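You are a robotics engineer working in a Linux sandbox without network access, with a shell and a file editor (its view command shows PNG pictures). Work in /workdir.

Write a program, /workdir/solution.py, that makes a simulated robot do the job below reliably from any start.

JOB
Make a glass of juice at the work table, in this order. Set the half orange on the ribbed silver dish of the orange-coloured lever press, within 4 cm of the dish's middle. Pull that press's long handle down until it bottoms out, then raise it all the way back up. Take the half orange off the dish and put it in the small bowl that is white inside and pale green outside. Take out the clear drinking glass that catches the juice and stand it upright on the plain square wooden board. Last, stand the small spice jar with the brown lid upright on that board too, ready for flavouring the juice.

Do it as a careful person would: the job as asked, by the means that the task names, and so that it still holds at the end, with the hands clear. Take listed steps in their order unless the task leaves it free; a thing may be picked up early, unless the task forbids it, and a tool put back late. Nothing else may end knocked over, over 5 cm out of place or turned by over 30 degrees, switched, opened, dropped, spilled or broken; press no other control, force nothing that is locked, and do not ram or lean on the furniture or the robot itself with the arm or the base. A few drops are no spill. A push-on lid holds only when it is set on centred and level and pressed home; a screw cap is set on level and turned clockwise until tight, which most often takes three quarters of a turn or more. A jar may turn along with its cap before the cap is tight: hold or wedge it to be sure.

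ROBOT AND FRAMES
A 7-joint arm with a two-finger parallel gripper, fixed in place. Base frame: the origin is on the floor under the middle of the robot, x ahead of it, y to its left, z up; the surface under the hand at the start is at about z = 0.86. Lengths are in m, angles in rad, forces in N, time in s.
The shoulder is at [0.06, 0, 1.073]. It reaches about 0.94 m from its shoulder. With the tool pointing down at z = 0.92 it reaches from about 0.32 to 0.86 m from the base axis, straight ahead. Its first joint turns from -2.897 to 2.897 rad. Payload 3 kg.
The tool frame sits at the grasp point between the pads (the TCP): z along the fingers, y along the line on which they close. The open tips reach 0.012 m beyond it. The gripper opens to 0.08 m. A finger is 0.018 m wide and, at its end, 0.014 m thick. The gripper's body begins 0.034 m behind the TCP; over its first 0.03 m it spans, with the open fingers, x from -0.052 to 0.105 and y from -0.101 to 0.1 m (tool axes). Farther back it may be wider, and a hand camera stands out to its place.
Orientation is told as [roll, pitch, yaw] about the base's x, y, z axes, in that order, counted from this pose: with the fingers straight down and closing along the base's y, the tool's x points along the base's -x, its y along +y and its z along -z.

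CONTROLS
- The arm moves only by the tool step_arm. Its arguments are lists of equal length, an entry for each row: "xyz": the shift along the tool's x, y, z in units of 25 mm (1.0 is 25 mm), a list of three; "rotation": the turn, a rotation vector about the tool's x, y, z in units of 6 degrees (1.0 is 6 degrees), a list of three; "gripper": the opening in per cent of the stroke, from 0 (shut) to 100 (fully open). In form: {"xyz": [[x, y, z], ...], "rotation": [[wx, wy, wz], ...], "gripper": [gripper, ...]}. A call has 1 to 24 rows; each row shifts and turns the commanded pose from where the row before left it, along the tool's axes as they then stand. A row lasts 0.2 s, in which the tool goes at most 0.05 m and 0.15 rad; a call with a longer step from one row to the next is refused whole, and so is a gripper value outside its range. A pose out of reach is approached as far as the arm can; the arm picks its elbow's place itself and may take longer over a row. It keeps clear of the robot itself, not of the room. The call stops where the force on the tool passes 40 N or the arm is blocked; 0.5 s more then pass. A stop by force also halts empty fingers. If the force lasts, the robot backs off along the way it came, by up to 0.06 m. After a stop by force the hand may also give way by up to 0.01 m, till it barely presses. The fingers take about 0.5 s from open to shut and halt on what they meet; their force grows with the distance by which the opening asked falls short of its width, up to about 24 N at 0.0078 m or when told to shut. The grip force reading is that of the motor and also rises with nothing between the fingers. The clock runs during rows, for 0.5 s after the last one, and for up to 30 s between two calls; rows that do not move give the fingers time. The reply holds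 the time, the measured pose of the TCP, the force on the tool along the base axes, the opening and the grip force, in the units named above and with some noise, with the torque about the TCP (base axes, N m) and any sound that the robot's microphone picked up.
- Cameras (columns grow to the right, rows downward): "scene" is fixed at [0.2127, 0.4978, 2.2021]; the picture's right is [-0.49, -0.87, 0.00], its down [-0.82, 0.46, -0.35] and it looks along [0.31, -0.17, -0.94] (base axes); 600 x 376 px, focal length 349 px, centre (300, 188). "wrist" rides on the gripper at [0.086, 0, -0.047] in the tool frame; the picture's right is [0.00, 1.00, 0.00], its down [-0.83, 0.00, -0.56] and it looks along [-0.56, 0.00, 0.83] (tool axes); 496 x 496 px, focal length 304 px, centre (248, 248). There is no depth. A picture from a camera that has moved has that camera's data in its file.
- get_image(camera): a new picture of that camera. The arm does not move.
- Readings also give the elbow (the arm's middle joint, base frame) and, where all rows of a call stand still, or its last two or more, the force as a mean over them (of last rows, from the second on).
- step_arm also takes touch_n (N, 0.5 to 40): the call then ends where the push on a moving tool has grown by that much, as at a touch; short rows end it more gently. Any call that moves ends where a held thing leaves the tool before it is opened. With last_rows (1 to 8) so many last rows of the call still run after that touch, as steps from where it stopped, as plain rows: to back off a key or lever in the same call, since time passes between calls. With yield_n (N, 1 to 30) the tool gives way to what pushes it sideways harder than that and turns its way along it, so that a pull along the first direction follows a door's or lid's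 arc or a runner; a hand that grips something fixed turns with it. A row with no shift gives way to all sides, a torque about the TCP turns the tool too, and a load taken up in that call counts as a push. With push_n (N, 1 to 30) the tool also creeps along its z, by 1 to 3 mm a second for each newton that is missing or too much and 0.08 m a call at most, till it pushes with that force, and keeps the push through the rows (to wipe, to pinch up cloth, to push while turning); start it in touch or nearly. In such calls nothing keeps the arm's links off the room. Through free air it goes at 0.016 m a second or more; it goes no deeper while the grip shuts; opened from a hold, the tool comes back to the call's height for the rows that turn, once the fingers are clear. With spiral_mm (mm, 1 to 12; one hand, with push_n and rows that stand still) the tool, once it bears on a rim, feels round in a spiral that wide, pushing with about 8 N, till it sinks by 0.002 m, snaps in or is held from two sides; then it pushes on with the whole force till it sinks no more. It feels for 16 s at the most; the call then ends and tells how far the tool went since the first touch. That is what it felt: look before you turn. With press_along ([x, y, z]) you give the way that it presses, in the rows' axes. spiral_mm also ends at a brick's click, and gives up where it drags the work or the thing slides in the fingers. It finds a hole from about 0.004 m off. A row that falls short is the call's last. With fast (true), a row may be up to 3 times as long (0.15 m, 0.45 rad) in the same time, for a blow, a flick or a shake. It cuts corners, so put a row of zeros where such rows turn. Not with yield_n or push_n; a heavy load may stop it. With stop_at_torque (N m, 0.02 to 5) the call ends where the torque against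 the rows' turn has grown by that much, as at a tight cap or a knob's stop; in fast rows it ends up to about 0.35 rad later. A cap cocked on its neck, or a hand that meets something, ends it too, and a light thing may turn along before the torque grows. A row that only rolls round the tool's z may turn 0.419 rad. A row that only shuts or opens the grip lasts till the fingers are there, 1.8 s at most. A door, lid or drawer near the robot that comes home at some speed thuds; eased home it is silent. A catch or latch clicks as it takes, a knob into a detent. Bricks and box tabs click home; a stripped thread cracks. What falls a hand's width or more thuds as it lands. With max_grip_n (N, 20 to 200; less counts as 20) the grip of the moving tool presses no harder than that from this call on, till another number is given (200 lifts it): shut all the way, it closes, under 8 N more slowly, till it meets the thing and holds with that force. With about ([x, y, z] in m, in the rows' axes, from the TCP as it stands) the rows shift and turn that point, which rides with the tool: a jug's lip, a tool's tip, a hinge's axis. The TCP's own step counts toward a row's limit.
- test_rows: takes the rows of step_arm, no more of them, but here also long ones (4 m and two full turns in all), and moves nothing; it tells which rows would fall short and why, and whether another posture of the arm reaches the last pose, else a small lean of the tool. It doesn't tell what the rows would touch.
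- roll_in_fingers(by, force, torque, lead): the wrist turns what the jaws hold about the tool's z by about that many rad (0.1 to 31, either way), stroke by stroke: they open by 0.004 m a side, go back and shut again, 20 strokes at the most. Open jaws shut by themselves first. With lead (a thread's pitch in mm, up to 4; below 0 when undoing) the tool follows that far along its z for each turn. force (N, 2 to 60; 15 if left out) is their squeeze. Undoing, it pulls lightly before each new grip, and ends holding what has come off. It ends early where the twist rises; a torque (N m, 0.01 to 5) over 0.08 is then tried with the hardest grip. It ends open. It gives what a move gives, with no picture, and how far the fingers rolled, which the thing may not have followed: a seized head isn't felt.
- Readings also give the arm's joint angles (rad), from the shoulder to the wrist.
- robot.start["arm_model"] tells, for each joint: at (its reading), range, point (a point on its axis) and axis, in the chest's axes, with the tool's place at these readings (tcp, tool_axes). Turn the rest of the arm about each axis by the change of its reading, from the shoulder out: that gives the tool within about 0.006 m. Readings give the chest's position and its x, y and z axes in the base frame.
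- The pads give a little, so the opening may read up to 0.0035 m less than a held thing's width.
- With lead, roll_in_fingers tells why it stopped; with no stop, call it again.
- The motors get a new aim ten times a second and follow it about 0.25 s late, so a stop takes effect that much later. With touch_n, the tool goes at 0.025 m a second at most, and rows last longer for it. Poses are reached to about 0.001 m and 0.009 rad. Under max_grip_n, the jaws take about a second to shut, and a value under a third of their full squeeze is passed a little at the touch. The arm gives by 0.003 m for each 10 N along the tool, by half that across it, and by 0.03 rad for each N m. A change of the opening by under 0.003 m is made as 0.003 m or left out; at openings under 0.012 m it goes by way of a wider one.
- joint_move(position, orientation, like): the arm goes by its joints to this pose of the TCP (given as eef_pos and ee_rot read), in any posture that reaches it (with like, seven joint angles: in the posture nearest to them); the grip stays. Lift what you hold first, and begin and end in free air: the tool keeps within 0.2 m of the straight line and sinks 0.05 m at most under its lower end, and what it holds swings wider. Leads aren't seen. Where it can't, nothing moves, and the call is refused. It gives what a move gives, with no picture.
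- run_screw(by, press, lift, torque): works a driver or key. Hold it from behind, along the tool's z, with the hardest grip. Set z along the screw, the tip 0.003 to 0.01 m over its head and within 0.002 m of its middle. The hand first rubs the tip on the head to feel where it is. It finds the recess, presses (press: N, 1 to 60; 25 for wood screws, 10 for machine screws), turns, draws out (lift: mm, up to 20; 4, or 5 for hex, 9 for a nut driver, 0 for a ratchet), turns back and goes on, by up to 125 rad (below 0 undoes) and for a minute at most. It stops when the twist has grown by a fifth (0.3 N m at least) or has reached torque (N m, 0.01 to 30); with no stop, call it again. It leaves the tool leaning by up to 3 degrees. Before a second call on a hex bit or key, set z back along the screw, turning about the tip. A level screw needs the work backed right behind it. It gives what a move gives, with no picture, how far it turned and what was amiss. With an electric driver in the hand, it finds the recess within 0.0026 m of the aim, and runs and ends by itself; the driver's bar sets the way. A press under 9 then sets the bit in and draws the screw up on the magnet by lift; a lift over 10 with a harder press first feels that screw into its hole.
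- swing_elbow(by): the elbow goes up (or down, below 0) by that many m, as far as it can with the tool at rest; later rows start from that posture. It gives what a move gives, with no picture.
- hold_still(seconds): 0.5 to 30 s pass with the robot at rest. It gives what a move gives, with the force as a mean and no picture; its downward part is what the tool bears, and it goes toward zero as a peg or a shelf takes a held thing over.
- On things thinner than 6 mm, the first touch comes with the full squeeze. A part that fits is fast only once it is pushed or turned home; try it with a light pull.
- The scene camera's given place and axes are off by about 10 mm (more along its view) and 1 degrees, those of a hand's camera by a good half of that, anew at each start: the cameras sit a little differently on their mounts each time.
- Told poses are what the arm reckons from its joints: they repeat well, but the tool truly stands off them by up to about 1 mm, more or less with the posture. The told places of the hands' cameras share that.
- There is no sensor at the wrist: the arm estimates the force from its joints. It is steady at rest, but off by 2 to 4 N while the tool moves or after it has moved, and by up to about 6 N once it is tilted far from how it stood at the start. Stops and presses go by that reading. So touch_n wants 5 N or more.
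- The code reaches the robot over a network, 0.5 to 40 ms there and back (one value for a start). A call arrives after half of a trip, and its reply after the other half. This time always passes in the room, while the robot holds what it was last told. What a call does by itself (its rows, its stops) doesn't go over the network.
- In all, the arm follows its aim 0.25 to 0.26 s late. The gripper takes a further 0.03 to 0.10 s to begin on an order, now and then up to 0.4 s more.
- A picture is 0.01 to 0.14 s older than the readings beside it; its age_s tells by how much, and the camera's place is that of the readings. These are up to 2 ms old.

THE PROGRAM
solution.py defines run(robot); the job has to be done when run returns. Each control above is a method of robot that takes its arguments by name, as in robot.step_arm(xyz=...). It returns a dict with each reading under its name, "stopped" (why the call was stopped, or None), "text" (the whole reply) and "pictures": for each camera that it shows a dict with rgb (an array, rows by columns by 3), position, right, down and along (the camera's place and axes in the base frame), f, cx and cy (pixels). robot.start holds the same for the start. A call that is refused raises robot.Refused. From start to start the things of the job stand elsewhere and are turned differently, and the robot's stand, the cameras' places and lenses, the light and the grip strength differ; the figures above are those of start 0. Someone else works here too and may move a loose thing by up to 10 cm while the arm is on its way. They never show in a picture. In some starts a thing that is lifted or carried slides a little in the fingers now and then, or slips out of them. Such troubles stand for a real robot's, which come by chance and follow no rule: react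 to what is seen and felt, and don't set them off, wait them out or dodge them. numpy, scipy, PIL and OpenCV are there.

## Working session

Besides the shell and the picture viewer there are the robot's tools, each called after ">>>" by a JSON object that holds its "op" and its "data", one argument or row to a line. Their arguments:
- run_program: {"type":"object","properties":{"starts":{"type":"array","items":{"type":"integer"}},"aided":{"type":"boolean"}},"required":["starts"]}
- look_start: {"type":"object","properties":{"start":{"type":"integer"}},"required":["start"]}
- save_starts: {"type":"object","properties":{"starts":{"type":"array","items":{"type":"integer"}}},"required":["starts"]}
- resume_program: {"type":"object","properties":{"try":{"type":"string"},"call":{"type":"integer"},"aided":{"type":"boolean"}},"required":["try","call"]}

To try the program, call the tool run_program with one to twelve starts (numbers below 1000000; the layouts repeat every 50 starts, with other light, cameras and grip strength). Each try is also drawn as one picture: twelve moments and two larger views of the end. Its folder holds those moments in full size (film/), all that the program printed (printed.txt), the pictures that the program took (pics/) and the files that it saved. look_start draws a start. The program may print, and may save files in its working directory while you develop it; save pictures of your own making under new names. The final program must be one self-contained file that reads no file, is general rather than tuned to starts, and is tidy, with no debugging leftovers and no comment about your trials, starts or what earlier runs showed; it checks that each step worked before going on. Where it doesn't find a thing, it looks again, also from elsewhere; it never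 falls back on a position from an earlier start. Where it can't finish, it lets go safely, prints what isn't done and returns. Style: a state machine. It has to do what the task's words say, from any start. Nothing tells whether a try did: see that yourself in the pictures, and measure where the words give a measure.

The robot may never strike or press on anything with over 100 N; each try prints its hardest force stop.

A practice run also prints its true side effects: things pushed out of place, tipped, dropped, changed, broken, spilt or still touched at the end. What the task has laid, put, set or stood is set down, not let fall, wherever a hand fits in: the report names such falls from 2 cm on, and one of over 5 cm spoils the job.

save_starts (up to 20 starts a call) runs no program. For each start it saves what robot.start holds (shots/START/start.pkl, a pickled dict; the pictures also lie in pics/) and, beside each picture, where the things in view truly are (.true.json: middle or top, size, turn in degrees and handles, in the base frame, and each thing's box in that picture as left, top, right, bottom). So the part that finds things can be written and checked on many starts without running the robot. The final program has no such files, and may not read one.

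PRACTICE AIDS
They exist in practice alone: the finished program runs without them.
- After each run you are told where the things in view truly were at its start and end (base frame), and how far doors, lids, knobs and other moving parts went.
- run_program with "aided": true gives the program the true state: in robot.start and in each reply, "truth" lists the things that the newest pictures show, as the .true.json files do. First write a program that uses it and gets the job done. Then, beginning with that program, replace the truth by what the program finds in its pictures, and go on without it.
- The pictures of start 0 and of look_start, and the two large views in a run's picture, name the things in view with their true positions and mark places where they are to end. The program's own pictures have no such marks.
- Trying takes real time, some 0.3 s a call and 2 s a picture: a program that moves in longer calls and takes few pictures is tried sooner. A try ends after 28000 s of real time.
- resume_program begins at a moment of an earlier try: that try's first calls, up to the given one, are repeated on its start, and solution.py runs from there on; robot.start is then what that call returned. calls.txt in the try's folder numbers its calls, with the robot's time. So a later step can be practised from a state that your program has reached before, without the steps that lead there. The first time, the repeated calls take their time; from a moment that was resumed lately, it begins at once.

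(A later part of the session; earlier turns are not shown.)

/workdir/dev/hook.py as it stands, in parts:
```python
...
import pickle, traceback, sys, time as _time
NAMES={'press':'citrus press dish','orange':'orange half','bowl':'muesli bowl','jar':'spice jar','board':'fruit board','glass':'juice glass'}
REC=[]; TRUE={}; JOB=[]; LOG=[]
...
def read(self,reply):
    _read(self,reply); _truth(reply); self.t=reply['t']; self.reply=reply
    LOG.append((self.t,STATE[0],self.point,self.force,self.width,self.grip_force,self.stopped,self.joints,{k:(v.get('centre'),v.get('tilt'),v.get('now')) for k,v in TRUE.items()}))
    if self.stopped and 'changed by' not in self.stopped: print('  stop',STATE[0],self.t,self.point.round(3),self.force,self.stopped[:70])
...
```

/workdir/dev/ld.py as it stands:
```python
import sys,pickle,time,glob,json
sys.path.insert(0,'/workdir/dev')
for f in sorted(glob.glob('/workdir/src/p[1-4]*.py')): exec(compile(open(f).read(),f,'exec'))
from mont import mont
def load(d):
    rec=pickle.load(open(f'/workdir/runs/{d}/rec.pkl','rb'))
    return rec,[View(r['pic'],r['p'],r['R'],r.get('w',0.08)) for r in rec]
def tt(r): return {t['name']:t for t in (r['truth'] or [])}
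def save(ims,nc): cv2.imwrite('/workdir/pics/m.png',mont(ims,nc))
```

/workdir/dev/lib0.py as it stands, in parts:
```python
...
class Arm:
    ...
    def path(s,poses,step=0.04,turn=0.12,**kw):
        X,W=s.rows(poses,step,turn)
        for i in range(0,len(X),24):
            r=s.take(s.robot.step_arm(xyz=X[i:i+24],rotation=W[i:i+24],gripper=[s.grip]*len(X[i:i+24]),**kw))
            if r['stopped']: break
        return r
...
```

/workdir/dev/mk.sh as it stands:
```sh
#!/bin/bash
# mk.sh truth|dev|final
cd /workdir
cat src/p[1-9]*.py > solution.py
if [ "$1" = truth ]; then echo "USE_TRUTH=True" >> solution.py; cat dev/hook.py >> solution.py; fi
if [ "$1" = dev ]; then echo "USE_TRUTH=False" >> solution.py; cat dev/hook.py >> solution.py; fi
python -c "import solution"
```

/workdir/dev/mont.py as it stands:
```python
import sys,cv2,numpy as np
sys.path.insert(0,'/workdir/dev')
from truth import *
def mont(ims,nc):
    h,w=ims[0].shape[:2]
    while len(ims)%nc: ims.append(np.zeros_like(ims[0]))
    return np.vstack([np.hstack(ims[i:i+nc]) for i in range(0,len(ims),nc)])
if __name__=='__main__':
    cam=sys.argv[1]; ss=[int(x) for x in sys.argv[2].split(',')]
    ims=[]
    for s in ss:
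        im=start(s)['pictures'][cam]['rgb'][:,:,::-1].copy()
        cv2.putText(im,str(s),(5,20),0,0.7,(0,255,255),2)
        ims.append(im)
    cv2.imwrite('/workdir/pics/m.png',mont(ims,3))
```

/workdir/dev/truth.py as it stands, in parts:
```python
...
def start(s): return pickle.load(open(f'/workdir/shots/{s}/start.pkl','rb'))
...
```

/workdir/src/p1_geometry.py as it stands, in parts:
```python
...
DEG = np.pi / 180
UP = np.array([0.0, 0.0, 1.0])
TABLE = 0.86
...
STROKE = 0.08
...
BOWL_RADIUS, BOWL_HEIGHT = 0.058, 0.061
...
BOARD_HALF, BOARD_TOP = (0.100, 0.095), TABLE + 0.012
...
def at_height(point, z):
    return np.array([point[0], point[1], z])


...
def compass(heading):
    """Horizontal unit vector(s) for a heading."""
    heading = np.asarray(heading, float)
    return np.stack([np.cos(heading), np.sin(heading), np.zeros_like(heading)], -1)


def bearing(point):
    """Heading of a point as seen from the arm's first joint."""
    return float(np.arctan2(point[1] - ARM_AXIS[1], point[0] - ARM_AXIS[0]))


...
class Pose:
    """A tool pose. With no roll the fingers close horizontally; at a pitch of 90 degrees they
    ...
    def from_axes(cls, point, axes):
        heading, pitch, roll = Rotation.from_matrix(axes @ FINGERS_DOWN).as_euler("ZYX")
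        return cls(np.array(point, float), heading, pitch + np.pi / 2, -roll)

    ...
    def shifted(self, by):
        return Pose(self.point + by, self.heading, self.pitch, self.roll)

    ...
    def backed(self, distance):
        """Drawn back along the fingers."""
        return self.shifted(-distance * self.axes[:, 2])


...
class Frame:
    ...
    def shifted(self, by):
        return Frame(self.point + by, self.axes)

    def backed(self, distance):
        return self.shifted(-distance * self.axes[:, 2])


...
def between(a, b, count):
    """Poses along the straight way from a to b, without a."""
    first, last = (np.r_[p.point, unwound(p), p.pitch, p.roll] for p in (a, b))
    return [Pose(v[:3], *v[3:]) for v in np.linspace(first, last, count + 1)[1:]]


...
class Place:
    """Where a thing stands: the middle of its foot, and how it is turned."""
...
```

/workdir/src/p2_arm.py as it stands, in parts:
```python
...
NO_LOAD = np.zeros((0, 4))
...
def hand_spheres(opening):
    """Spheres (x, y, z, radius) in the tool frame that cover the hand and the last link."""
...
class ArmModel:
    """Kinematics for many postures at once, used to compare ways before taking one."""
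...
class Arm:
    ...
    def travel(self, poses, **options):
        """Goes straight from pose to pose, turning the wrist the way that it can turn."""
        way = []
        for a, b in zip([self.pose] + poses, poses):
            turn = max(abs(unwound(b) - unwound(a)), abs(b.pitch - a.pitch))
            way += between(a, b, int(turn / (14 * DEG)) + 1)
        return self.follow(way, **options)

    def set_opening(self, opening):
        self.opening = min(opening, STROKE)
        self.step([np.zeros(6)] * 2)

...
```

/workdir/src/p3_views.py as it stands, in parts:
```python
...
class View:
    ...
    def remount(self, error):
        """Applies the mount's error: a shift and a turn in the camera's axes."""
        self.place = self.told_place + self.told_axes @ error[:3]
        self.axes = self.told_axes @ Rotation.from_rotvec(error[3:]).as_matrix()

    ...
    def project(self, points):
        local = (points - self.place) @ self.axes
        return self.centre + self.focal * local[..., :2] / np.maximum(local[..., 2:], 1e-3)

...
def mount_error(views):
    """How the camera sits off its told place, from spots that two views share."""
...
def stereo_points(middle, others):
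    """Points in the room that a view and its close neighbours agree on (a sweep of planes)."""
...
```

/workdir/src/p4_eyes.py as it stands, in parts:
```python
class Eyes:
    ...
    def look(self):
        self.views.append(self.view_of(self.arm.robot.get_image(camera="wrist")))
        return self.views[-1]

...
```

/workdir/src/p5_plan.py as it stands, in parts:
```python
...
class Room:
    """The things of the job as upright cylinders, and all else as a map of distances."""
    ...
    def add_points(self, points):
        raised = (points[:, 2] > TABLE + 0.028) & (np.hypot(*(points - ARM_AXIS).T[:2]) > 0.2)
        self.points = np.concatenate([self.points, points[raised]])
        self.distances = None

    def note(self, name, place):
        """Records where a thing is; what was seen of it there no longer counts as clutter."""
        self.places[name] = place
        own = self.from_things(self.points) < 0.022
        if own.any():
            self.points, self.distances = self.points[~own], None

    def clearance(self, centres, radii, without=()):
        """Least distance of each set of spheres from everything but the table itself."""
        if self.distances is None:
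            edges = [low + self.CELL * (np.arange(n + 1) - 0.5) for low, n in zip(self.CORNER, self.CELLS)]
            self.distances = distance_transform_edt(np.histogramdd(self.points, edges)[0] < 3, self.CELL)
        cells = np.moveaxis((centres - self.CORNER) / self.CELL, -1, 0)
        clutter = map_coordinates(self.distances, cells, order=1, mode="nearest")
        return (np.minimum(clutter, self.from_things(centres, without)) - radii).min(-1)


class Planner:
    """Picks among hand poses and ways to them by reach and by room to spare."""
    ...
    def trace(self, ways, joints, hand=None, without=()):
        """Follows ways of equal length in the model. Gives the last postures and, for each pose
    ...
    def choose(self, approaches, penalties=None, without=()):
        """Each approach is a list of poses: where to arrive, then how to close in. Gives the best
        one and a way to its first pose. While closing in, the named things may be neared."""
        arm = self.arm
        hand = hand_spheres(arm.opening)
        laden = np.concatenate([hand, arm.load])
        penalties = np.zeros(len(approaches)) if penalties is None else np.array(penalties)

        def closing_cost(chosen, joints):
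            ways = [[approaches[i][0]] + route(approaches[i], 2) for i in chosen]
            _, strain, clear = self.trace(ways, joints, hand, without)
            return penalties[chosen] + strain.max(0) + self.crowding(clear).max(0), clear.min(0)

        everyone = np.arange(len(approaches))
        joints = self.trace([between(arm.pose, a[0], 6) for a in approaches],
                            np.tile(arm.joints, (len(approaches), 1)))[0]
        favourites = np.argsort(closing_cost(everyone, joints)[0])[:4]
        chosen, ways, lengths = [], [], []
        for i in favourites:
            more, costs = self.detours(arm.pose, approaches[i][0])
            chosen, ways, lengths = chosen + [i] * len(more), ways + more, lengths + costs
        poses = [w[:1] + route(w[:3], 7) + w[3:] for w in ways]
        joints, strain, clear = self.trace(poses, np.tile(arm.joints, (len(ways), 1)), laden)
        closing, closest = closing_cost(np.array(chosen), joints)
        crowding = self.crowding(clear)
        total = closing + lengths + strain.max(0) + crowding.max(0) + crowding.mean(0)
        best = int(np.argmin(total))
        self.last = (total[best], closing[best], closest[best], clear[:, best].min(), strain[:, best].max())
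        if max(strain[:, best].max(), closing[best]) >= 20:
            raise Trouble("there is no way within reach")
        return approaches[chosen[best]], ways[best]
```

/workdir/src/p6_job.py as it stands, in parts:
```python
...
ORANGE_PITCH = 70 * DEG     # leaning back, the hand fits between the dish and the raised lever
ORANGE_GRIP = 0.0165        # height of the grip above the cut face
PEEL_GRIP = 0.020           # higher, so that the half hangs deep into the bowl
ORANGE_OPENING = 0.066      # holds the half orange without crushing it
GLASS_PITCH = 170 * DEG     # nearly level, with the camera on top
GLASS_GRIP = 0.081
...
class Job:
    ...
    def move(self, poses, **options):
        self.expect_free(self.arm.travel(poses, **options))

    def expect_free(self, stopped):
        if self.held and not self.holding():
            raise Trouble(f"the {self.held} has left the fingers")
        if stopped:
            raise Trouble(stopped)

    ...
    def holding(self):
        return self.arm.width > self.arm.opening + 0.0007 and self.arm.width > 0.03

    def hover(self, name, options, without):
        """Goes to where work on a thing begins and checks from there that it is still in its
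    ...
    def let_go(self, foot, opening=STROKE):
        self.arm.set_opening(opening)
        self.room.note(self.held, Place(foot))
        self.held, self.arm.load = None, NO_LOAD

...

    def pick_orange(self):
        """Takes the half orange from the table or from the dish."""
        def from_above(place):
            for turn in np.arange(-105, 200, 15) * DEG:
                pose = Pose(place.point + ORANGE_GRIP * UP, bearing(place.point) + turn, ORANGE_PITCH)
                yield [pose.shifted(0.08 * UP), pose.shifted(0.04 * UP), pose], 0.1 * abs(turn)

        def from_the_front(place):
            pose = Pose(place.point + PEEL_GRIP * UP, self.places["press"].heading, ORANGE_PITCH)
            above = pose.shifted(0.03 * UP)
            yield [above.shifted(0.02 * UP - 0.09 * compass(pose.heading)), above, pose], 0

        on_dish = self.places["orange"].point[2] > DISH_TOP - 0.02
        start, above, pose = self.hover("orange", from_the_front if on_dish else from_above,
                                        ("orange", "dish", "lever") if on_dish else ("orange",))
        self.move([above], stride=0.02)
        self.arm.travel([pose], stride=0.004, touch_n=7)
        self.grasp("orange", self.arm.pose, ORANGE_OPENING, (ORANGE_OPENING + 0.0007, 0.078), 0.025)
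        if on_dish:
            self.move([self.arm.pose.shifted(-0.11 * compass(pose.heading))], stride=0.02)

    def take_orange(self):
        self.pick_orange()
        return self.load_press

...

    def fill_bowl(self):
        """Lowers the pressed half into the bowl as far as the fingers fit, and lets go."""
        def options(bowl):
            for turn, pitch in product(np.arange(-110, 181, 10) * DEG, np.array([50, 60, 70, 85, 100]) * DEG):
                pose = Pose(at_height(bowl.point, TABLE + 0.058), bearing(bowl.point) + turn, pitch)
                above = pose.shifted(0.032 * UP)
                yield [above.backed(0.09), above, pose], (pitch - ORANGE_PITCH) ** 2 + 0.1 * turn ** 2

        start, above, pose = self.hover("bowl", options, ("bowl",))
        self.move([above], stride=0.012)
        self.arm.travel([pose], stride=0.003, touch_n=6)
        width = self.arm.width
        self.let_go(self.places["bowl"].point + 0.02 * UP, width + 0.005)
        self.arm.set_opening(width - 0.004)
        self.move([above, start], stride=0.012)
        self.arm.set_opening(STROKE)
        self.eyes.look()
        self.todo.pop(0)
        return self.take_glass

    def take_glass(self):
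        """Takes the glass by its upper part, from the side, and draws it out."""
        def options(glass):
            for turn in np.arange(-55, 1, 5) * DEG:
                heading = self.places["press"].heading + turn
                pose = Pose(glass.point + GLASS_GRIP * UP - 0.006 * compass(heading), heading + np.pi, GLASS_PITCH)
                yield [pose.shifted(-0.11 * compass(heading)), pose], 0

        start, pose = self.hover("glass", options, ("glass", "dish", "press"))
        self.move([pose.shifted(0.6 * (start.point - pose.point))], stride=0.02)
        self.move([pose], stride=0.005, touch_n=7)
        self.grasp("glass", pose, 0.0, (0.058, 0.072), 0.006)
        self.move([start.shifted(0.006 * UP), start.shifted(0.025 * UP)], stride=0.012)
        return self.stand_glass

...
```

```bash
cd /workdir; cat > dev/t1.py <<'E'
from ld import *
ims=[]
for d in ['023_start3','023_start30','022_start17','023_start20','023_start41','020_start36']:
    rec,V=load(d); b=np.array(tt(rec[12])['muesli bowl']['centre'])
    k=min(range(1,13),key=lambda i:np.linalg.norm(V[i].project(b)-[248,200]))
    im=V[k].rgb[:,:,::-1].copy(); cv2.putText(im,d+' '+str(b[:2]),(5,18),0,0.55,(0,255,255),2); ims.append(im)
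save(ims,3)
E
cd dev; python t1.py
```

```text
(no output)
```

View /workdir/pics/m.png

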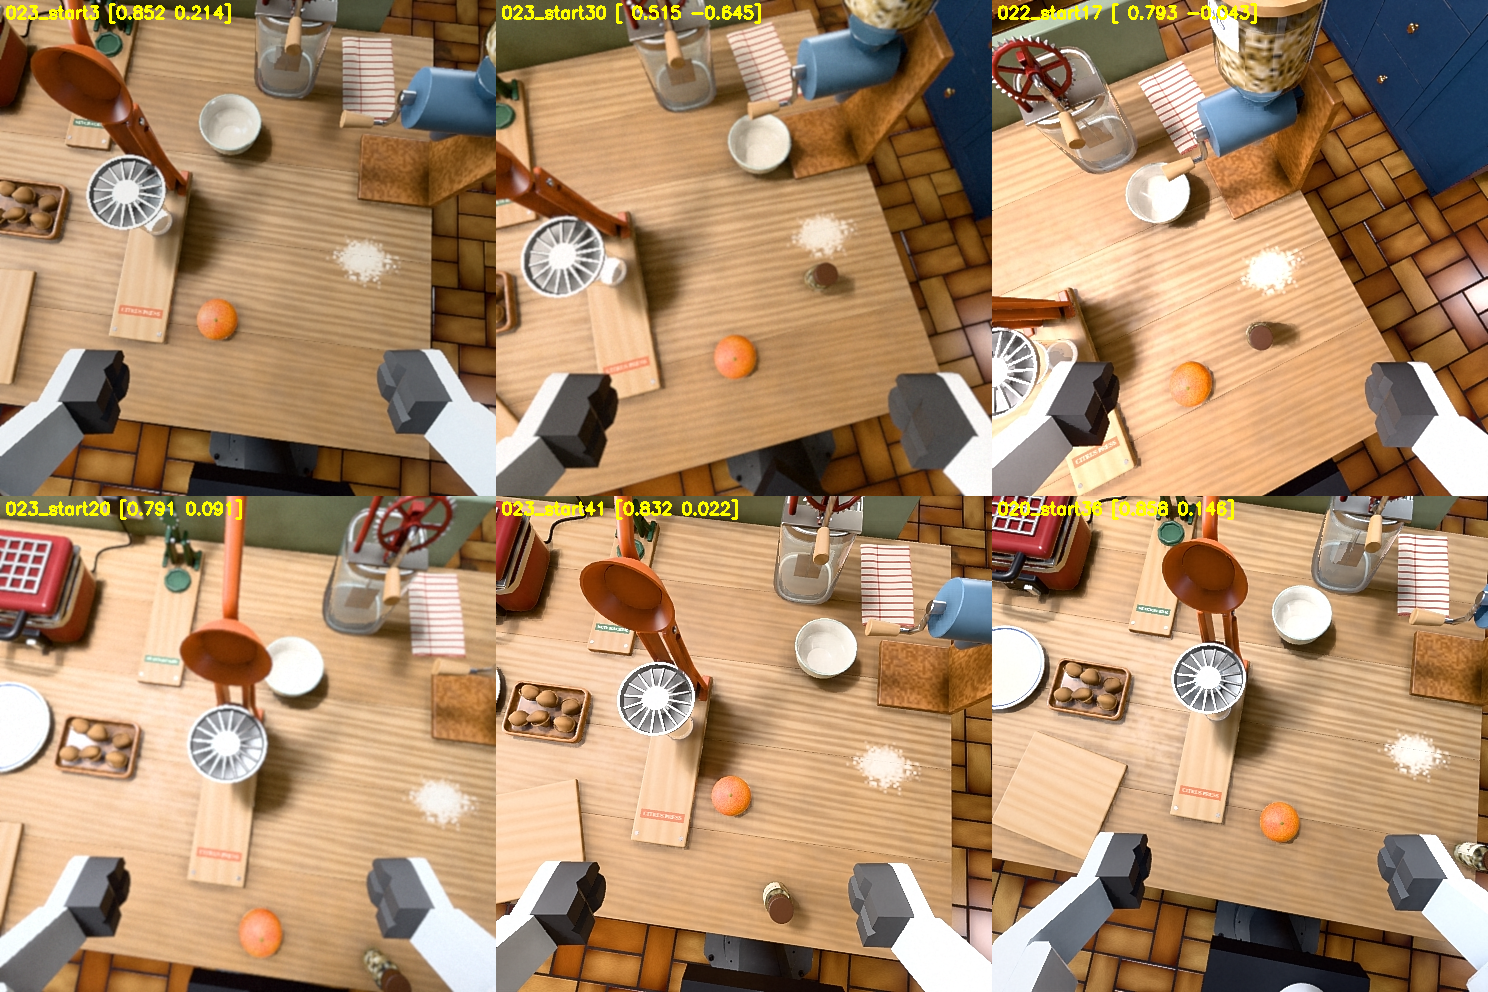

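```bash
cd /workdir; cat > dev/sim.py <<'E'
from ld import *
import os
for f in ['p5_plan.py','p6_job.py']: exec(compile(open('/workdir/src/'+f).read(),f,'exec'))
NAMES={'press':'citrus press dish','orange':'orange half','bowl':'muesli bowl','jar':'spice jar','board':'fruit board','glass':'juice glass'}
def tplace(r,name):
    t=tt(r).get(NAMES[name])
    if t is None: return None
    if name=='press': return Place(at_height(t['top'],TABLE),(t['yaw']+90)*DEG)
    if name=='board': return Place(at_height(t['top'],BOARD_TOP),t['yaw']*DEG)
    return Place(at_height(t['centre'],t['foot_top_z'][0]))
def prep(d):
    rec,V=load(d); fn=f'/workdir/runs/{d}/prep.pkl'
    if not os.path.exists(fn):
        e=mount_error(V[:13])
        for v in V: v.remount(e)
        pts=[stereo_points(V[i+1],[V[i],V[i+2]]) for i in (1,4,7,10)]
        pickle.dump((e,pts),open(fn,'wb'))
    e,pts=pickle.load(open(fn,'rb'))
    for v in V: v.remount(e)
    return rec,V,pts
class FakeArm:
    def __init__(s,d,r):
        st=pickle.load(open(f"/workdir/shots/{int(d.split('start')[1])%50}/start.pkl",'rb'))
        s.model=ArmModel(st); s.joints=r['q']; s.point=r['p']; s.axes=r['R']; s.pose=Pose.from_axes(r['p'],r['R']); s.opening=0.08; s.load=NO_LOAD
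def world(d,k):
    rec,V,pts=prep(d); room=Room()
    for p in pts: room.add_points(p)
    for n in NAMES:
        room.note(n,tplace(rec[12],n))
    arm=FakeArm(d,rec[min(k,len(rec)-1)])
    return rec,V,room,arm,Planner(arm,room)
E
cat > dev/t2.py <<'E'
from sim import *
for d in ['023_start3','023_start30','022_start17','023_start20','023_start41','020_start36']:
    rec,V,room,arm,pl=world(d,17)
    del room.places['orange']
    bowl=room.places['bowl']; pr=room.places['press']
    if len(rec)<17:
        arm.joints=load('023_start41')[0][17]['q']; r=load('023_start41')[0][17]; arm.pose=Pose.from_axes(r['p'],r['R'])
    c=[(t,p,r) for t in range(-110,200,10) for p in (45,52,60,70,80,90,100,115,130) for r in (-24,-12,0,12,24)]
    poses=[Pose(at_height(bowl.point,TABLE+.06),bearing(bowl.point)+t*DEG,p*DEG,r*DEG) for t,p,r in c]
    j=pl.trace([between(arm.pose,p.shifted(.1*UP),6) for p in poses],np.tile(arm.joints,(len(c),1)))[0]
    j,st,cl=pl.trace([[p.shifted(.04*UP),p.shifted(.02*UP),p] for p in poses],j,hand_spheres(.068),('bowl',))
    st,cl=st.max(0),cl.min(0); ok=st<1.5
    c=np.array(c); print(d)
    for name,m in (('roll0 p50-100',(c[:,2]==0)&(c[:,1]>50)&(c[:,1]<=100)),('roll0',c[:,2]==0),('roll12',abs(c[:,2])==12),('roll24',abs(c[:,2])==24)):
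        o=np.argsort(-np.where(ok&m,cl,-1))[:4]; print('  ',name,[(*c[i].tolist(),int(cl[i]*1000),round(float(st[i]),1)) for i in o])
E
cd dev; time python t2.py
```

```text
023_start3
   roll0 p50-100 [(30, 52, 0, 12, 0.0), (40, 52, 0, 2, 0.0), (20, 52, 0, 1, 0.0), (60, 70, 0, -1, 0.0)]
   roll0 [(30, 45, 0, 21, 0.0), (20, 45, 0, 20, 0.0), (190, 130, 0, 17, 0.0), (40, 45, 0, 13, 0.0)]
   roll12 [(20, 45, -12, 30, 0.0), (190, 130, 12, 28, 0.0), (10, 45, -12, 28, 0.0), (180, 130, 12, 24, 0.0)]
   roll24 [(170, 115, 24, 37, 0.0), (180, 130, 24, 36, 0.0), (160, 115, 24, 32, 0.0), (170, 130, 24, 32, 0.0)]
023_start30
   roll0 p50-100 [(0, 52, 0, -7, 0.0), (-10, 52, 0, -8, 0.0), (-20, 52, 0, -8, 0.0), (10, 52, 0, -9, 0.0)]
   roll0 [(170, 130, 0, 6, 0.0), (160, 130, 0, 6, 0.0), (180, 130, 0, 6, 0.0), (150, 130, 0, 5, 0.0)]
   roll12 [(170, 130, 12, 6, 0.0), (180, 130, -12, 5, 0.0), (170, 130, -12, 4, 0.0), (160, 130, -12, 4, 0.0)]
   roll24 [(180, 130, -24, 9, 0.0), (170, 130, -24, 8, 0.0), (190, 130, -24, 8, 0.0), (-40, 45, -24, 7, 0.0)]
022_start17
   roll0 p50-100 [(10, 100, 0, 6, 0.0), (-80, 80, 0, 4, 0.0), (-50, 52, 0, 3, 0.0), (20, 100, 0, 3, 0.0)]
   roll0 [(-50, 45, 0, 7, 0.1), (10, 100, 0, 6, 0.0), (130, 130, 0, 5, 0.0), (-60, 45, 0, 4, 0.2)]
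   roll12 [(-60, 45, 12, 11, 0.0), (-50, 45, 12, 9, 0.0), (30, 90, 12, 7, 0.0), (-50, 45, -12, 6, 0.4)]
   roll24 [(40, 90, 24, 11, 0.0), (30, 90, 24, 11, 0.0), (50, 90, 24, 9, 0.0), (50, 100, 24, 9, 0.0)]
023_start20
   roll0 p50-100 [(80, 60, 0, 10, 0.0), (80, 52, 0, 4, 0.0), (90, 60, 0, 1, 0.0), (70, 60, 0, 0, 0.0)]
   roll0 [(-110, 130, 0, 18, 0.0), (50, 45, 0, 13, 0.0), (80, 60, 0, 10, 0.0), (-100, 130, 0, 7, 0.0)]
   roll12 [(-90, 130, -12, 23, 0.0), (-100, 130, -12, 21, 0.0), (100, 60, 12, 14, 0.0), (-110, 130, -12, 9, 0.0)]
   roll24 [(110, 60, 24, 23, 0.0), (-90, 130, -24, 21, 0.0), (-80, 130, -24, 16, 0.0), (80, 45, 24, 14, 0.0)]
023_start41
   roll0 p50-100 [(-30, 52, 0, 6, 0.0), (40, 90, 0, 6, 0.0), (-20, 52, 0, 5, 0.0), (30, 90, 0, 3, 0.0)]
   roll0 [(150, 130, 0, 13, 0.0), (-30, 45, 0, 12, 0.0), (-20, 45, 0, 10, 0.0), (160, 130, 0, 7, 0.0)]
   roll12 [(-40, 45, -12, 19, 0.1), (140, 130, 12, 16, 0.0), (-40, 52, -12, 14, 0.0), (130, 130, 12, 13, 0.0)]
   roll24 [(-60, 52, -24, 13, 0.5), (-40, 45, -24, 10, 0.0), (70, 90, 24, 9, 0.0), (-50, 52, -24, 9, 0.0)]
020_start36
   roll0 p50-100 [(0, 52, 0, 27, 0.0), (10, 52, 0, 23, 0.0), (10, 60, 0, 16, 0.0), (-10, 52, 0, 16, 0.0)]
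   roll0 [(10, 45, 0, 32, 0.0), (190, 130, 0, 30, 0.0), (180, 130, 0, 28, 0.0), (0, 52, 0, 27, 0.0)]
   roll12 [(180, 130, 12, 35, 0.0), (-10, 45, -12, 33, 0.0), (-20, 45, -12, 31, 0.0), (170, 130, 12, 30, 0.0)]
   roll24 [(-40, 45, -24, 38, 0.0), (-30, 45, -24, 37, 0.0), (-40, 52, -24, 36, 0.0), (-20, 70, -24, 32, 0.0)]
real	0m30.863s
user	0m32.861s
sys	0m1.593s
```

```bash
cd /workdir; cat > dev/t3.py <<'E'
from sim import *
ims=[]
for d in ['023_start3','023_start30','022_start17','023_start20','023_start41','020_start36']:
    rec,V,pts=prep(d); P=np.concatenate(pts); b=tplace(rec[12],'bowl').point
    a=bearing(b); q=(P-b)@np.array([compass(a),compass(a+np.pi/2),UP]).T
    im=np.zeros((400,400,3),np.uint8); q=q[np.argsort(q[:,2])]; q=q[(abs(q[:,:2])<.199).all(1)&(q[:,2]<.45)]
    col=cv2.applyColorMap(np.clip(q[:,2]/.35*255,0,255).astype(np.uint8)[:,None],cv2.COLORMAP_TURBO)[:,0]
    for p,c in zip(q,col): cv2.circle(im,(int(200-p[1]*1000),int(200-p[0]*1000)),1,c.tolist(),-1)
    cv2.circle(im,(200,200),58,(255,255,255),1); cv2.putText(im,d,(5,18),0,0.55,(255,255,255),2); ims.append(im)
    n=q[(np.hypot(q[:,0],q[:,1])<.12)&(q[:,2]>.1)]
    if len(n): k=n[np.argsort(np.hypot(n[:,0],n[:,1]))[:20]].mean(0); print(d,k.round(3))
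save(ims,3)
E
cd dev; python t3.py
```

```text
023_start3 [ 0.023 -0.092  0.202]
023_start30 [0.004 0.002 0.127]
022_start17 [-0.024 -0.03   0.142]
023_start20 [-0.034 -0.009  0.131]
023_start41 [-0.016 -0.043  0.141]
020_start36 [ 0.022 -0.072  0.195]
```

View /workdir/pics/m.png

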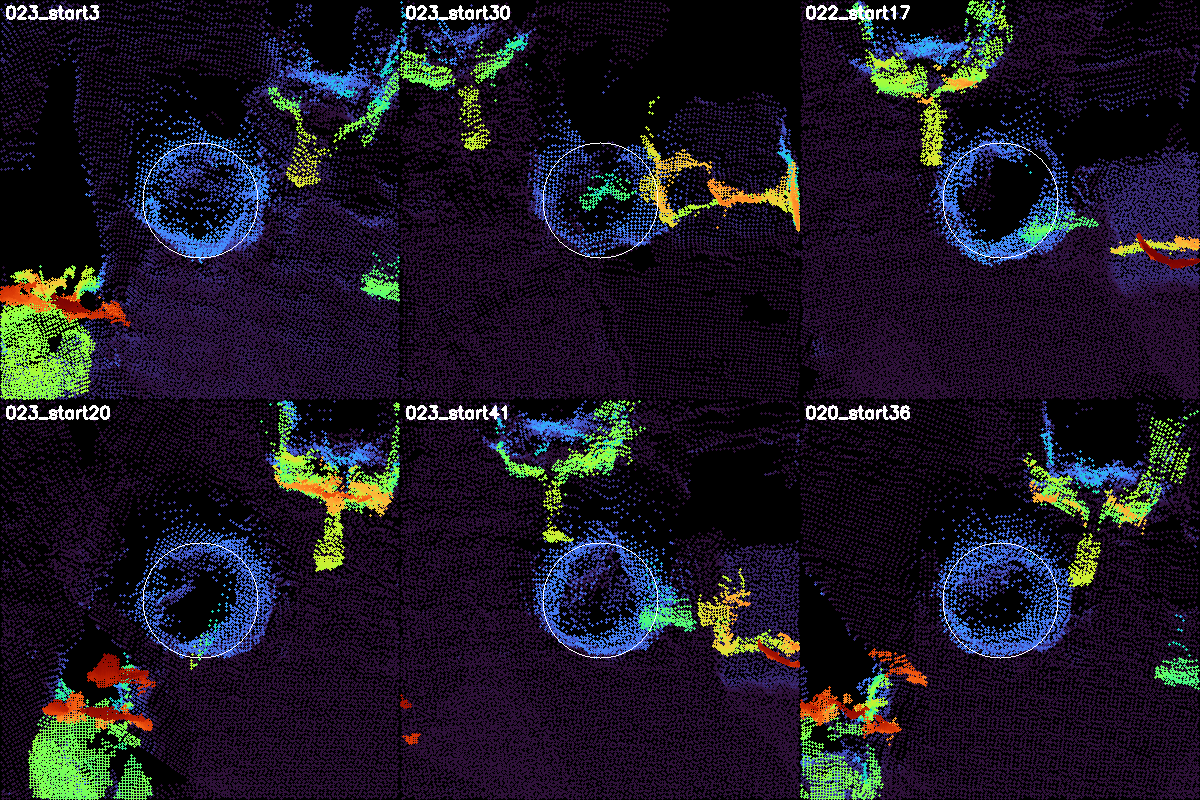

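```bash
cd /workdir; python - <<'E'
import re
p='src/p6_job.py'; s=open(p).read()
s=s.replace('''ORANGE_GRIP = 0.0165        # height of the grip above the cut face
PEEL_GRIP = 0.020           # higher, so that the half hangs deep into the bowl
ORANGE_OPENING = 0.066      # holds the half orange without crushing it
''','''# Height of the grip above the cut face, and the opening that holds there without crushing.
ORANGE_GRIP = (0.0165, 0.066)
PEEL_GRIP = (0.025, 0.063)  # higher, so that the half hangs deep into the bowl
''')
s=s.replace("place.point + ORANGE_GRIP * UP","place.point + height * UP").replace("place.point + PEEL_GRIP * UP","place.point + height * UP")
s=s.replace('''    def pick_orange(self):
''','''    def pick_orange(self, height, opening):
''').replace("self.arm.pose, ORANGE_OPENING, (ORANGE_OPENING + 0.0007, 0.078), 0.025)","self.arm.pose, opening, (opening + 0.0007, 0.078), 0.025)")
s=s.replace('''        self.pick_orange()
        return self.load_press''','''        self.pick_orange(*ORANGE_GRIP)
        return self.load_press''').replace('''        self.pick_orange()
        return self.fill_bowl''','''        self.pick_orange(*PEEL_GRIP)
        return self.fill_bowl''')
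a=s.index("    def fill_bowl"); b=s.index("    def take_glass")
s=s[:a]+'''    def fill_bowl(self):
        """Lowers the pressed half into the bowl as far as the fingers fit, and lets go."""
        def options(bowl):
            rim = bowl.point + BOWL_HEIGHT * UP
            for turn, pitch in product(np.arange(-110, 195, 10) * DEG,
                                       np.array([45, 55, 70, 85, 100, 115, 130]) * DEG):
                pose = Pose(rim, bearing(rim) + turn, pitch)
                poses = [(pose, (pitch - ORANGE_PITCH) ** 2 + 0.2 * (1 - np.cos(turn)))]
                if pitch < 60 * DEG:  # where something overhangs the bowl, stay over the near rim
                    poses.append((pose.shifted(0.016 * UP - 0.025 * compass(pose.heading)), 1.7))
                for pose, penalty in poses:
                    above = pose.shifted(0.022 * UP)
                    yield [above.backed(0.095), above, pose], penalty

        arm = self.arm
        start, above, pose = self.hover("bowl", options, ("bowl",))
        width = arm.width
        self.move([above], stride=0.01)
        arm.travel([pose], stride=0.003, touch_n=6)
        self.expect_free(arm.point[2] > pose.point[2] + 0.012 and "the hand is held up over the bowl")
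        for _ in range(5):
            arm.set_opening(width + 0.006)
            arm.set_opening(width - 0.003)
            if not self.holding():
                break
            arm.travel([arm.pose.shifted(0.003 * UP)])
        self.let_go(self.places["bowl"].point + 0.02 * UP, arm.opening)
        self.move([above, start], stride=0.012)
        arm.set_opening(STROKE)
        self.eyes.look()
        self.todo.pop(0)
        return self.take_glass

'''+s[b:]
open(p,'w').write(s)
p='src/p5_plan.py'; s=open(p).read()
s=s.replace('''            self.distances = distance_transform_edt(np.histogramdd(self.points, edges)[0] < 3, self.CELL)
''','''            solid = np.histogramdd(self.points, edges)[0] >= 3
            for _ in range(2):  # what is seen from above has some thickness
                solid[..., :-1] |= solid[..., 1:].copy()
            self.distances = distance_transform_edt(~solid, self.CELL)
''')
s=s.replace('''        hand = hand_spheres(arm.opening)
        laden = np.concatenate([hand, arm.load])
''','''        hand = np.concatenate([hand_spheres(arm.opening), arm.load])
''').replace("(len(ways), 1)), laden)","(len(ways), 1)), hand)")
open(p,'w').write(s)
E
dev/mk.sh truth
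```

```text
(no output)
```

>>> {"op": "run_program", "data": {
  "starts": [3,30,17,41,34,20,36,24],
  "aided": true
}}

```text
start 3: the program ran to its end; ended at 234 s after 130 calls; force stops 0; side effects: none; picture: runs/024_start3/film.png
truly, at the start (base frame, m): orange half middle [0.488, 0.192, 0.878], turned -93.0 degrees; citrus press dish top [0.655, 0.33, 1.029], turned -90.0 degrees; citrus press lever middle [0.776, 0.33, 1.212], turned to -0.0 degrees (shut 0.0, open 106.0); muesli bowl middle [0.852, 0.214, 0.89], turned -18.0 degrees; juice glass middle [0.655, 0.33, 0.924], turned 90.0 degrees; fruit board top [0.43, 0.632, 0.871], turned -177.0 degrees; spice jar middle [0.427, -0.17, 0.903], turned -141.0 degrees
truly, at the end (base frame, m): orange half middle [0.854, 0.216, 0.9], turned -97.0 degrees; citrus press dish top [0.655, 0.33, 1.029], turned -90.0 degrees; citrus press lever middle [0.776, 0.33, 1.212], turned to -0.0 degrees (shut 0.0, open 106.0); muesli bowl middle [0.852, 0.213, 0.89], turned -18.0 degrees; juice glass middle [0.454, 0.671, 0.92], turned 159.0 degrees; fruit board top [0.43, 0.632, 0.871], turned -177.0 degrees; spice jar middle [0.407, 0.591, 0.915], turned -86.0 degrees
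truly, parts that move: citrus press lever turns from 0 (shut) to 106 (open) degrees: -0 at the start, -0 to 96.3 on the way, -0 at the end; oat flaker crank turns from 0 (shut) to 360 (open) degrees: 0 at the start, 0 to 0 on the way, 0 at the end; churn crank turns from 0 (shut) to 360 (open) degrees: -0 at the start, -0 to -0 on the way, -0 at the end; nutcracker lever turns from 0 (shut) to 106 (open) degrees: -0 at the start, -0 to -0 on the way, -0 at the end; churn paddle turns from 0 (shut) to 360 (open) degrees: -0 at the start, -0 to -0 on the way, -0 at the end
  push (26.5, 12.5, 96.3) lever -0.0

start 30: the program ran to its end; ended at 145 s after 87 calls; force stops 0; side effects: none; picture: runs/024_start30/film.png
truly, at the start (base frame, m): orange half middle [0.353, -0.289, 0.878], turned 141.0 degrees; citrus press dish top [0.626, -0.301, 1.029], turned -135.0 degrees; citrus press lever middle [0.712, -0.386, 1.212], turned to -0.0 degrees (shut 0.0, open 106.0); muesli bowl middle [0.515, -0.645, 0.89], turned 150.0 degrees; juice glass middle [0.626, -0.301, 0.924], turned 45.0 degrees; fruit board top [0.676, 0.074, 0.871], turned -10.0 degrees; spice jar middle [0.297, -0.482, 0.903], turned -101.0 degrees
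truly, at the end (base frame, m): citrus press dish top [0.626, -0.3, 1.029], turned -135.0 degrees; citrus press lever middle [0.712, -0.386, 1.212], turned to -0.0 degrees (shut 0.0, open 106.0); muesli bowl middle [0.515, -0.644, 0.891], turned 149.0 degrees; fruit board top [0.676, 0.074, 0.871], turned -10.0 degrees; spice jar middle [0.297, -0.482, 0.903], turned -101.0 degrees; oat flaker crank middle [0.501, -0.657, 1.026], turned to 0.0 degrees (shut 0.0, open 360.0); lid middle [0.297, -0.482, 0.942], turned -101.0 degrees; churn crank middle [0.683, -0.654, 1.09], turned to -0.0 degrees (shut 0.0, open 360.0); churn paddle middle [0.723, -0.694, 0.927], turned to -0.0 degrees (shut 0.0, open 360.0); butter churn middle [0.735, -0.707, 1.018], turned -135.0 degrees; dishcloth middle [0.613, -0.844, 0.861], its own corners [[0.656, -0.949, 0.861], [0.657, -0.947, 0.863], [0.507, -0.818, 0.863], [0.505, -0.819, 0.861]], 56% lying open; citrus press middle [0.587, -0.262, 0.976], turned -135.0 degrees
truly, parts that move: citrus press lever turns from 0 (shut) to 106 (open) degrees: -0 at the start, -0 to 97.5 on the way, -0 at the end; oat flaker crank turns from 0 (shut) to 360 (open) degrees: 0 at the start, 0 to 0 on the way, 0 at the end; churn crank turns from 0 (shut) to 360 (open) degrees: -0 at the start, -0 to -0 on the way, -0 at the end; nutcracker lever turns from 0 (shut) to 106 (open) degrees: -0 at the start, -0 to -0 on the way, -0 at the end; churn paddle turns from 0 (shut) to 360 (open) degrees: -0 at the start, -0 to -0 on the way, -0 at the end
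  push (26.6, 13.6, 97.5) lever -0.0
  plan fill_bowl turn 11 pitch 55 [ 1.5321e+01  1.4919e+01 -1.0000e-03  3.6000e-02  0.0000e+00]
  stop fill_bowl 145.4 [ 0.46  -0.59   1.038] [ 1.7 -1.8  1.2] stopped in row 23: the held thing left the tool; the commanded pose is
fill_bowl: the orange has left the fingers

start 17: the program ran to its end; ended at 237 s after 133 calls; force stops 1, the hardest at 40 N; side effects: none; picture: runs/024_start17/film.png
truly, at the start (base frame, m): orange half middle [0.462, 0.048, 0.878], turned 169.0 degrees; citrus press dish top [0.605, 0.23, 1.029], turned -90.0 degrees; citrus press lever middle [0.726, 0.23, 1.212], turned to -0.0 degrees (shut 0.0, open 106.0); muesli bowl middle [0.793, -0.043, 0.89], turned -19.0 degrees; juice glass middle [0.605, 0.23, 0.924], turned 90.0 degrees; fruit board top [0.362, 0.564, 0.871], turned 170.0 degrees; spice jar middle [0.486, -0.097, 0.903], turned 87.0 degrees
truly, at the end (base frame, m): orange half middle [0.796, -0.045, 0.9], turned -14.0 degrees; citrus press dish top [0.605, 0.23, 1.029], turned -90.0 degrees; citrus press lever middle [0.726, 0.23, 1.212], turned to -0.0 degrees (shut 0.0, open 106.0); muesli bowl middle [0.793, -0.042, 0.89], turned -19.0 degrees; juice glass middle [0.385, 0.605, 0.92], turned 176.0 degrees; fruit board top [0.362, 0.564, 0.871], turned 170.0 degrees; spice jar middle [0.338, 0.524, 0.915], turned -168.0 degrees; lid middle [0.338, 0.524, 0.954], turned -168.0 degrees
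truly, parts that move: citrus press lever turns from 0 (shut) to 106 (open) degrees: -0 at the start, -0 to 96.4 on the way, -0 at the end; oat flaker crank turns from 0 (shut) to 360 (open) degrees: 0 at the start, 0 to 0 on the way, 0 at the end; churn crank turns from 0 (shut) to 360 (open) degrees: -0 at the start, -0 to -0 on the way, -0 at the end; nutcracker lever turns from 0 (shut) to 106 (open) degrees: -0 at the start, -0 to -0 on the way, -0 at the end; churn paddle turns from 0 (shut) to 360 (open) degrees: -0 at the start, -0 to -0 on the way, -0 at the end
  push (27.0, 13.4, 96.4) lever -0.0
  plan fill_bowl turn -44 pitch 45 [2.664 2.212 0.007 0.032 0.006]
  stop fill_bowl 151.3 [ 0.794 -0.043  0.922] [-0.7  1.3  3.3] stopped in row 1: the force on the tool passed its limit at 40 N (the

start 41: the program ran to its end; ended at 130 s after 80 calls; force stops 0; side effects: none; picture: runs/024_start41/film.png
truly, at the start (base frame, m): orange half middle [0.537, 0.162, 0.878], turned 166.0 degrees; citrus press dish top [0.655, 0.28, 1.029], turned -90.0 degrees; citrus press lever middle [0.776, 0.28, 1.212], turned to -0.0 degrees (shut 0.0, open 106.0); muesli bowl middle [0.832, 0.022, 0.89], turned 52.0 degrees; juice glass middle [0.655, 0.28, 0.924], turned 90.0 degrees; fruit board top [0.408, 0.518, 0.871], turned -71.0 degrees; spice jar middle [0.378, 0.061, 0.903], turned 153.0 degrees
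truly, at the end (base frame, m): orange half middle [0.656, 0.28, 1.047], turned 147.0 degrees; citrus press dish top [0.655, 0.28, 1.029], turned -90.0 degrees; citrus press lever middle [0.776, 0.28, 1.212], turned to -0.0 degrees (shut 0.0, open 106.0); muesli bowl middle [0.832, 0.022, 0.89], turned 52.0 degrees; juice glass middle [0.655, 0.28, 0.924], turned 90.0 degrees; fruit board top [0.408, 0.518, 0.871], turned -71.0 degrees; spice jar middle [0.378, 0.061, 0.903], turned 153.0 degrees; citrus press middle [0.6, 0.28, 0.976], turned -90.0 degrees; walnut middle [0.628, 0.496, 0.881], turned 90.0 degrees; walnut middle [0.664, 0.494, 0.877], turned 98.0 degrees; walnut middle [0.673, 0.54, 0.881], turned 90.0 degrees; walnut middle [0.634, 0.544, 0.88], turned 91.0 degrees; nut tray middle [0.65, 0.54, 0.87], turned 90.0 degrees; walnut middle [0.681, 0.578, 0.878], turned 80.0 degrees; churn crank middle [0.945, 0.07, 1.09], turned to -0.0 degrees (shut 0.0, open 360.0); walnut middle [0.628, 0.584, 0.88], turned 90.0 degrees
truly, parts that move: citrus press lever turns from 0 (shut) to 106 (open) degrees: -0 at the start, -0 to 96.4 on the way, -0 at the end; oat flaker crank turns from 0 (shut) to 360 (open) degrees: 0 at the start, 0 to 0 on the way, 0 at the end; churn crank turns from 0 (shut) to 360 (open) degrees: -0 at the start, -0 to -0 on the way, -0 at the end; nutcracker lever turns from 0 (shut) to 106 (open) degrees: -0 at the start, -0 to -0 on the way, -0 at the end
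  push (27.0, 12.8, 96.4) lever -0.0
  stop take_peel 129.8 [0.655 0.28  1.076] [-0.4  1.   0.4] stopped in row 5: the held thing left the tool; the commanded pose is 
take_peel: the orange has left the fingers

start 34: the program ran to its end; ended at 229 s after 132 calls; force stops 0; side effects: none; picture: runs/024_start34/film.png
truly, at the start (base frame, m): orange half middle [0.437, 0.151, 0.878], turned 11.0 degrees; citrus press dish top [0.605, 0.33, 1.029], turned -90.0 degrees; citrus press lever middle [0.726, 0.33, 1.212], turned to -0.0 degrees (shut 0.0, open 106.0); muesli bowl middle [0.66, 0.131, 0.89], turned -163.0 degrees; juice glass middle [0.605, 0.33, 0.924], turned 90.0 degrees; fruit board top [0.345, 0.704, 0.871], turned 86.0 degrees; spice jar middle [0.341, 0.261, 0.903], turned -8.0 degrees
truly, at the end (base frame, m): orange half middle [0.66, 0.131, 0.9], turned -98.0 degrees; citrus press dish top [0.605, 0.33, 1.029], turned -90.0 degrees; citrus press lever middle [0.726, 0.33, 1.212], turned to -0.0 degrees (shut 0.0, open 106.0); muesli bowl middle [0.66, 0.131, 0.89], turned -163.0 degrees; juice glass middle [0.362, 0.748, 0.92], turned 163.0 degrees; fruit board top [0.345, 0.704, 0.871], turned 86.0 degrees; spice jar middle [0.322, 0.664, 0.915], turned -28.0 degrees
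truly, parts that move: citrus press lever turns from 0 (shut) to 106 (open) degrees: -0 at the start, -0 to 96.5 on the way, -0 at the end; oat flaker crank turns from 0 (shut) to 360 (open) degrees: 0 at the start, 0 to 0 on the way, 0 at the end; churn crank turns from 0 (shut) to 360 (open) degrees: -0 at the start, -0 to -0 on the way, -0 at the end; nutcracker lever turns from 0 (shut) to 106 (open) degrees: -0 at the start, -0 to -0 on the way, -0 at the end; churn paddle turns from 0 (shut) to 360 (open) degrees: -0 at the start, -0 to -0 on the way, -0 at the end
  push (27.2, 12.9, 96.5) lever -0.0

start 20: the program ran to its end; ended at 61 s after 37 calls; force stops 0; side effects: orange half is still touched; picture: runs/024_start20/film.png
truly, at the start (base frame, m): orange half middle [0.317, 0.091, 0.878], turned -6.0 degrees; citrus press dish top [0.605, 0.18, 1.029], turned -90.0 degrees; citrus press lever middle [0.726, 0.18, 1.212], turned to -0.0 degrees (shut 0.0, open 106.0); muesli bowl middle [0.791, 0.091, 0.89], turned 180.0 degrees; juice glass middle [0.605, 0.18, 0.924], turned 90.0 degrees; fruit board top [0.336, 0.634, 0.871], turned 3.0 degrees; spice jar middle [0.298, -0.106, 0.903], turned -58.0 degrees
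truly, at the end (base frame, m): orange half middle [0.465, 0.172, 1.062], turned -168.0 degrees; citrus press dish top [0.605, 0.18, 1.029], turned -90.0 degrees; citrus press lever middle [0.726, 0.18, 1.212], turned to -0.0 degrees (shut 0.0, open 106.0); muesli bowl middle [0.791, 0.091, 0.89], turned 180.0 degrees; juice glass middle [0.605, 0.18, 0.924], turned 90.0 degrees; fruit board top [0.336, 0.634, 0.871], turned 3.0 degrees; spice jar middle [0.298, -0.106, 0.903], turned -58.0 degrees; citrus press middle [0.55, 0.18, 0.976], turned -90.0 degrees; walnut middle [0.578, 0.396, 0.881], turned 90.0 degrees; walnut middle [0.614, 0.394, 0.877], turned 98.0 degrees; lid middle [0.298, -0.106, 0.942], turned -58.0 degrees; walnut middle [0.584, 0.444, 0.88], turned 91.0 degrees; walnut middle [0.623, 0.44, 0.881], turned 90.0 degrees; nut tray middle [0.6, 0.44, 0.87], turned 90.0 degrees; walnut middle [0.578, 0.484, 0.88], turned 90.0 degrees; walnut middle [0.631, 0.478, 0.878], turned 80.0 degrees
truly, parts that move: citrus press lever turns from 0 (shut) to 106 (open) degrees: -0 at the start, -0 to -0 on the way, -0 at the end; oat flaker crank turns from 0 (shut) to 360 (open) degrees: 0 at the start, 0 to 0 on the way, 0 at the end
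  stop load_press 60.9 [0.463 0.17  1.069] [ 0.4  1.1 -3.2] stopped in row 16: the held thing left the tool; the commanded pose is
load_press: the orange has left the fingers

start 36: the program ran to its end; ended at 136 s after 82 calls; force stops 0; side effects: none; picture: runs/024_start36/film.png
truly, at the start (base frame, m): orange half middle [0.457, 0.123, 0.878], turned 180.0 degrees; citrus press dish top [0.655, 0.28, 1.029], turned -90.0 degrees; citrus press lever middle [0.776, 0.28, 1.212], turned to -0.0 degrees (shut 0.0, open 106.0); muesli bowl middle [0.858, 0.146, 0.89], turned 98.0 degrees; juice glass middle [0.655, 0.28, 0.924], turned 90.0 degrees; fruit board top [0.438, 0.546, 0.871], turned 80.0 degrees; spice jar middle [0.458, -0.225, 0.903], turned 112.0 degrees
truly, at the end (base frame, m): orange half middle [0.656, 0.282, 1.047], turned 87.0 degrees; citrus press dish top [0.655, 0.28, 1.029], turned -90.0 degrees; citrus press lever middle [0.776, 0.28, 1.212], turned to -0.0 degrees (shut 0.0, open 106.0); muesli bowl middle [0.858, 0.146, 0.89], turned 98.0 degrees; juice glass middle [0.655, 0.28, 0.924], turned 90.0 degrees; fruit board top [0.438, 0.546, 0.871], turned 80.0 degrees; spice jar middle [0.458, -0.225, 0.903], turned 112.0 degrees; citrus press middle [0.6, 0.28, 0.976], turned -90.0 degrees; walnut middle [0.673, 0.54, 0.881], turned 90.0 degrees; walnut middle [0.633, 0.545, 0.88], turned 91.0 degrees; nut tray middle [0.65, 0.54, 0.87], turned 90.0 degrees; walnut middle [0.681, 0.579, 0.878], turned 80.0 degrees; churn crank middle [0.945, 0.07, 1.09], turned to -0.0 degrees (shut 0.0, open 360.0); walnut middle [0.628, 0.584, 0.88], turned 90.0 degrees; oat flaker crank middle [0.819, -0.06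, 1.026], turned to 0.0 degrees (shut 0.0, open 360.0); fruit board middle [0.438, 0.546, 0.866], turned 80.0 degrees
truly, parts that move: citrus press lever turns from 0 (shut) to 106 (open) degrees: -0 at the start, -0 to 96.4 on the way, -0 at the end; oat flaker crank turns from 0 (shut) to 360 (open) degrees: 0 at the start, 0 to 0 on the way, 0 at the end; churn crank turns from 0 (shut) to 360 (open) degrees: -0 at the start, -0 to -0 on the way, -0 at the end; nutcracker lever turns from 0 (shut) to 106 (open) degrees: -0 at the start, -0 to -0 on the way, -0 at the end
  push (26.8, 12.6, 96.4) lever -0.0
  stop take_peel 135.7 [0.655 0.282 1.074] [1.7 1.2 0. ] stopped in row 5: the held thing left the tool; the commanded pose is 
take_peel: the orange has left the fingers

start 24: the program ran to its end; ended at 247 s after 135 calls; force stops 0; side effects: orange half was let fall 3 cm into its place; picture: runs/024_start24/film.png
truly, at the start (base frame, m): orange half middle [0.39, 0.141, 0.878], turned -145.0 degrees; citrus press dish top [0.605, 0.28, 1.029], turned -90.0 degrees; citrus press lever middle [0.726, 0.28, 1.212], turned to -0.0 degrees (shut 0.0, open 106.0); muesli bowl middle [0.814, 0.03, 0.89], turned 24.0 degrees; juice glass middle [0.605, 0.28, 0.924], turned 90.0 degrees; fruit board top [0.362, 0.489, 0.871], turned 26.0 degrees; spice jar middle [0.378, -0.011, 0.903], turned 11.0 degrees
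truly, at the end (base frame, m): orange half middle [0.817, 0.028, 0.899], turned -11.0 degrees; citrus press dish top [0.605, 0.28, 1.029], turned -90.0 degrees; citrus press lever middle [0.726, 0.28, 1.212], turned to -0.0 degrees (shut 0.0, open 106.0); muesli bowl middle [0.815, 0.03, 0.89], turned 25.0 degrees; juice glass middle [0.386, 0.529, 0.92], turned 158.0 degrees; fruit board top [0.362, 0.489, 0.871], turned 26.0 degrees; spice jar middle [0.339, 0.447, 0.915], turned 71.0 degrees; lid middle [0.339, 0.447, 0.954], turned 71.0 degrees
truly, parts that move: citrus press lever turns from 0 (shut) to 106 (open) degrees: -0 at the start, -0 to 97.1 on the way, -0 at the end; oat flaker crank turns from 0 (shut) to 360 (open) degrees: 0 at the start, 0 to 0 on the way, 0 at the end; churn crank turns from 0 (shut) to 360 (open) degrees: -0 at the start, -0 to -0 on the way, -0 at the end; nutcracker lever turns from 0 (shut) to 106 (open) degrees: -0 at the start, -0 to -0 on the way, -0 at the end; churn paddle turns from 0 (shut) to 360 (open) degrees: -0 at the start, -0 to -0 on the way, -0 at the end
  push (26.1, 13.1, 97.1) lever -0.0
  plan fill_bowl turn -45 pitch 45 [2.801 2.071 0.024 0.024 0.01 ]
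```

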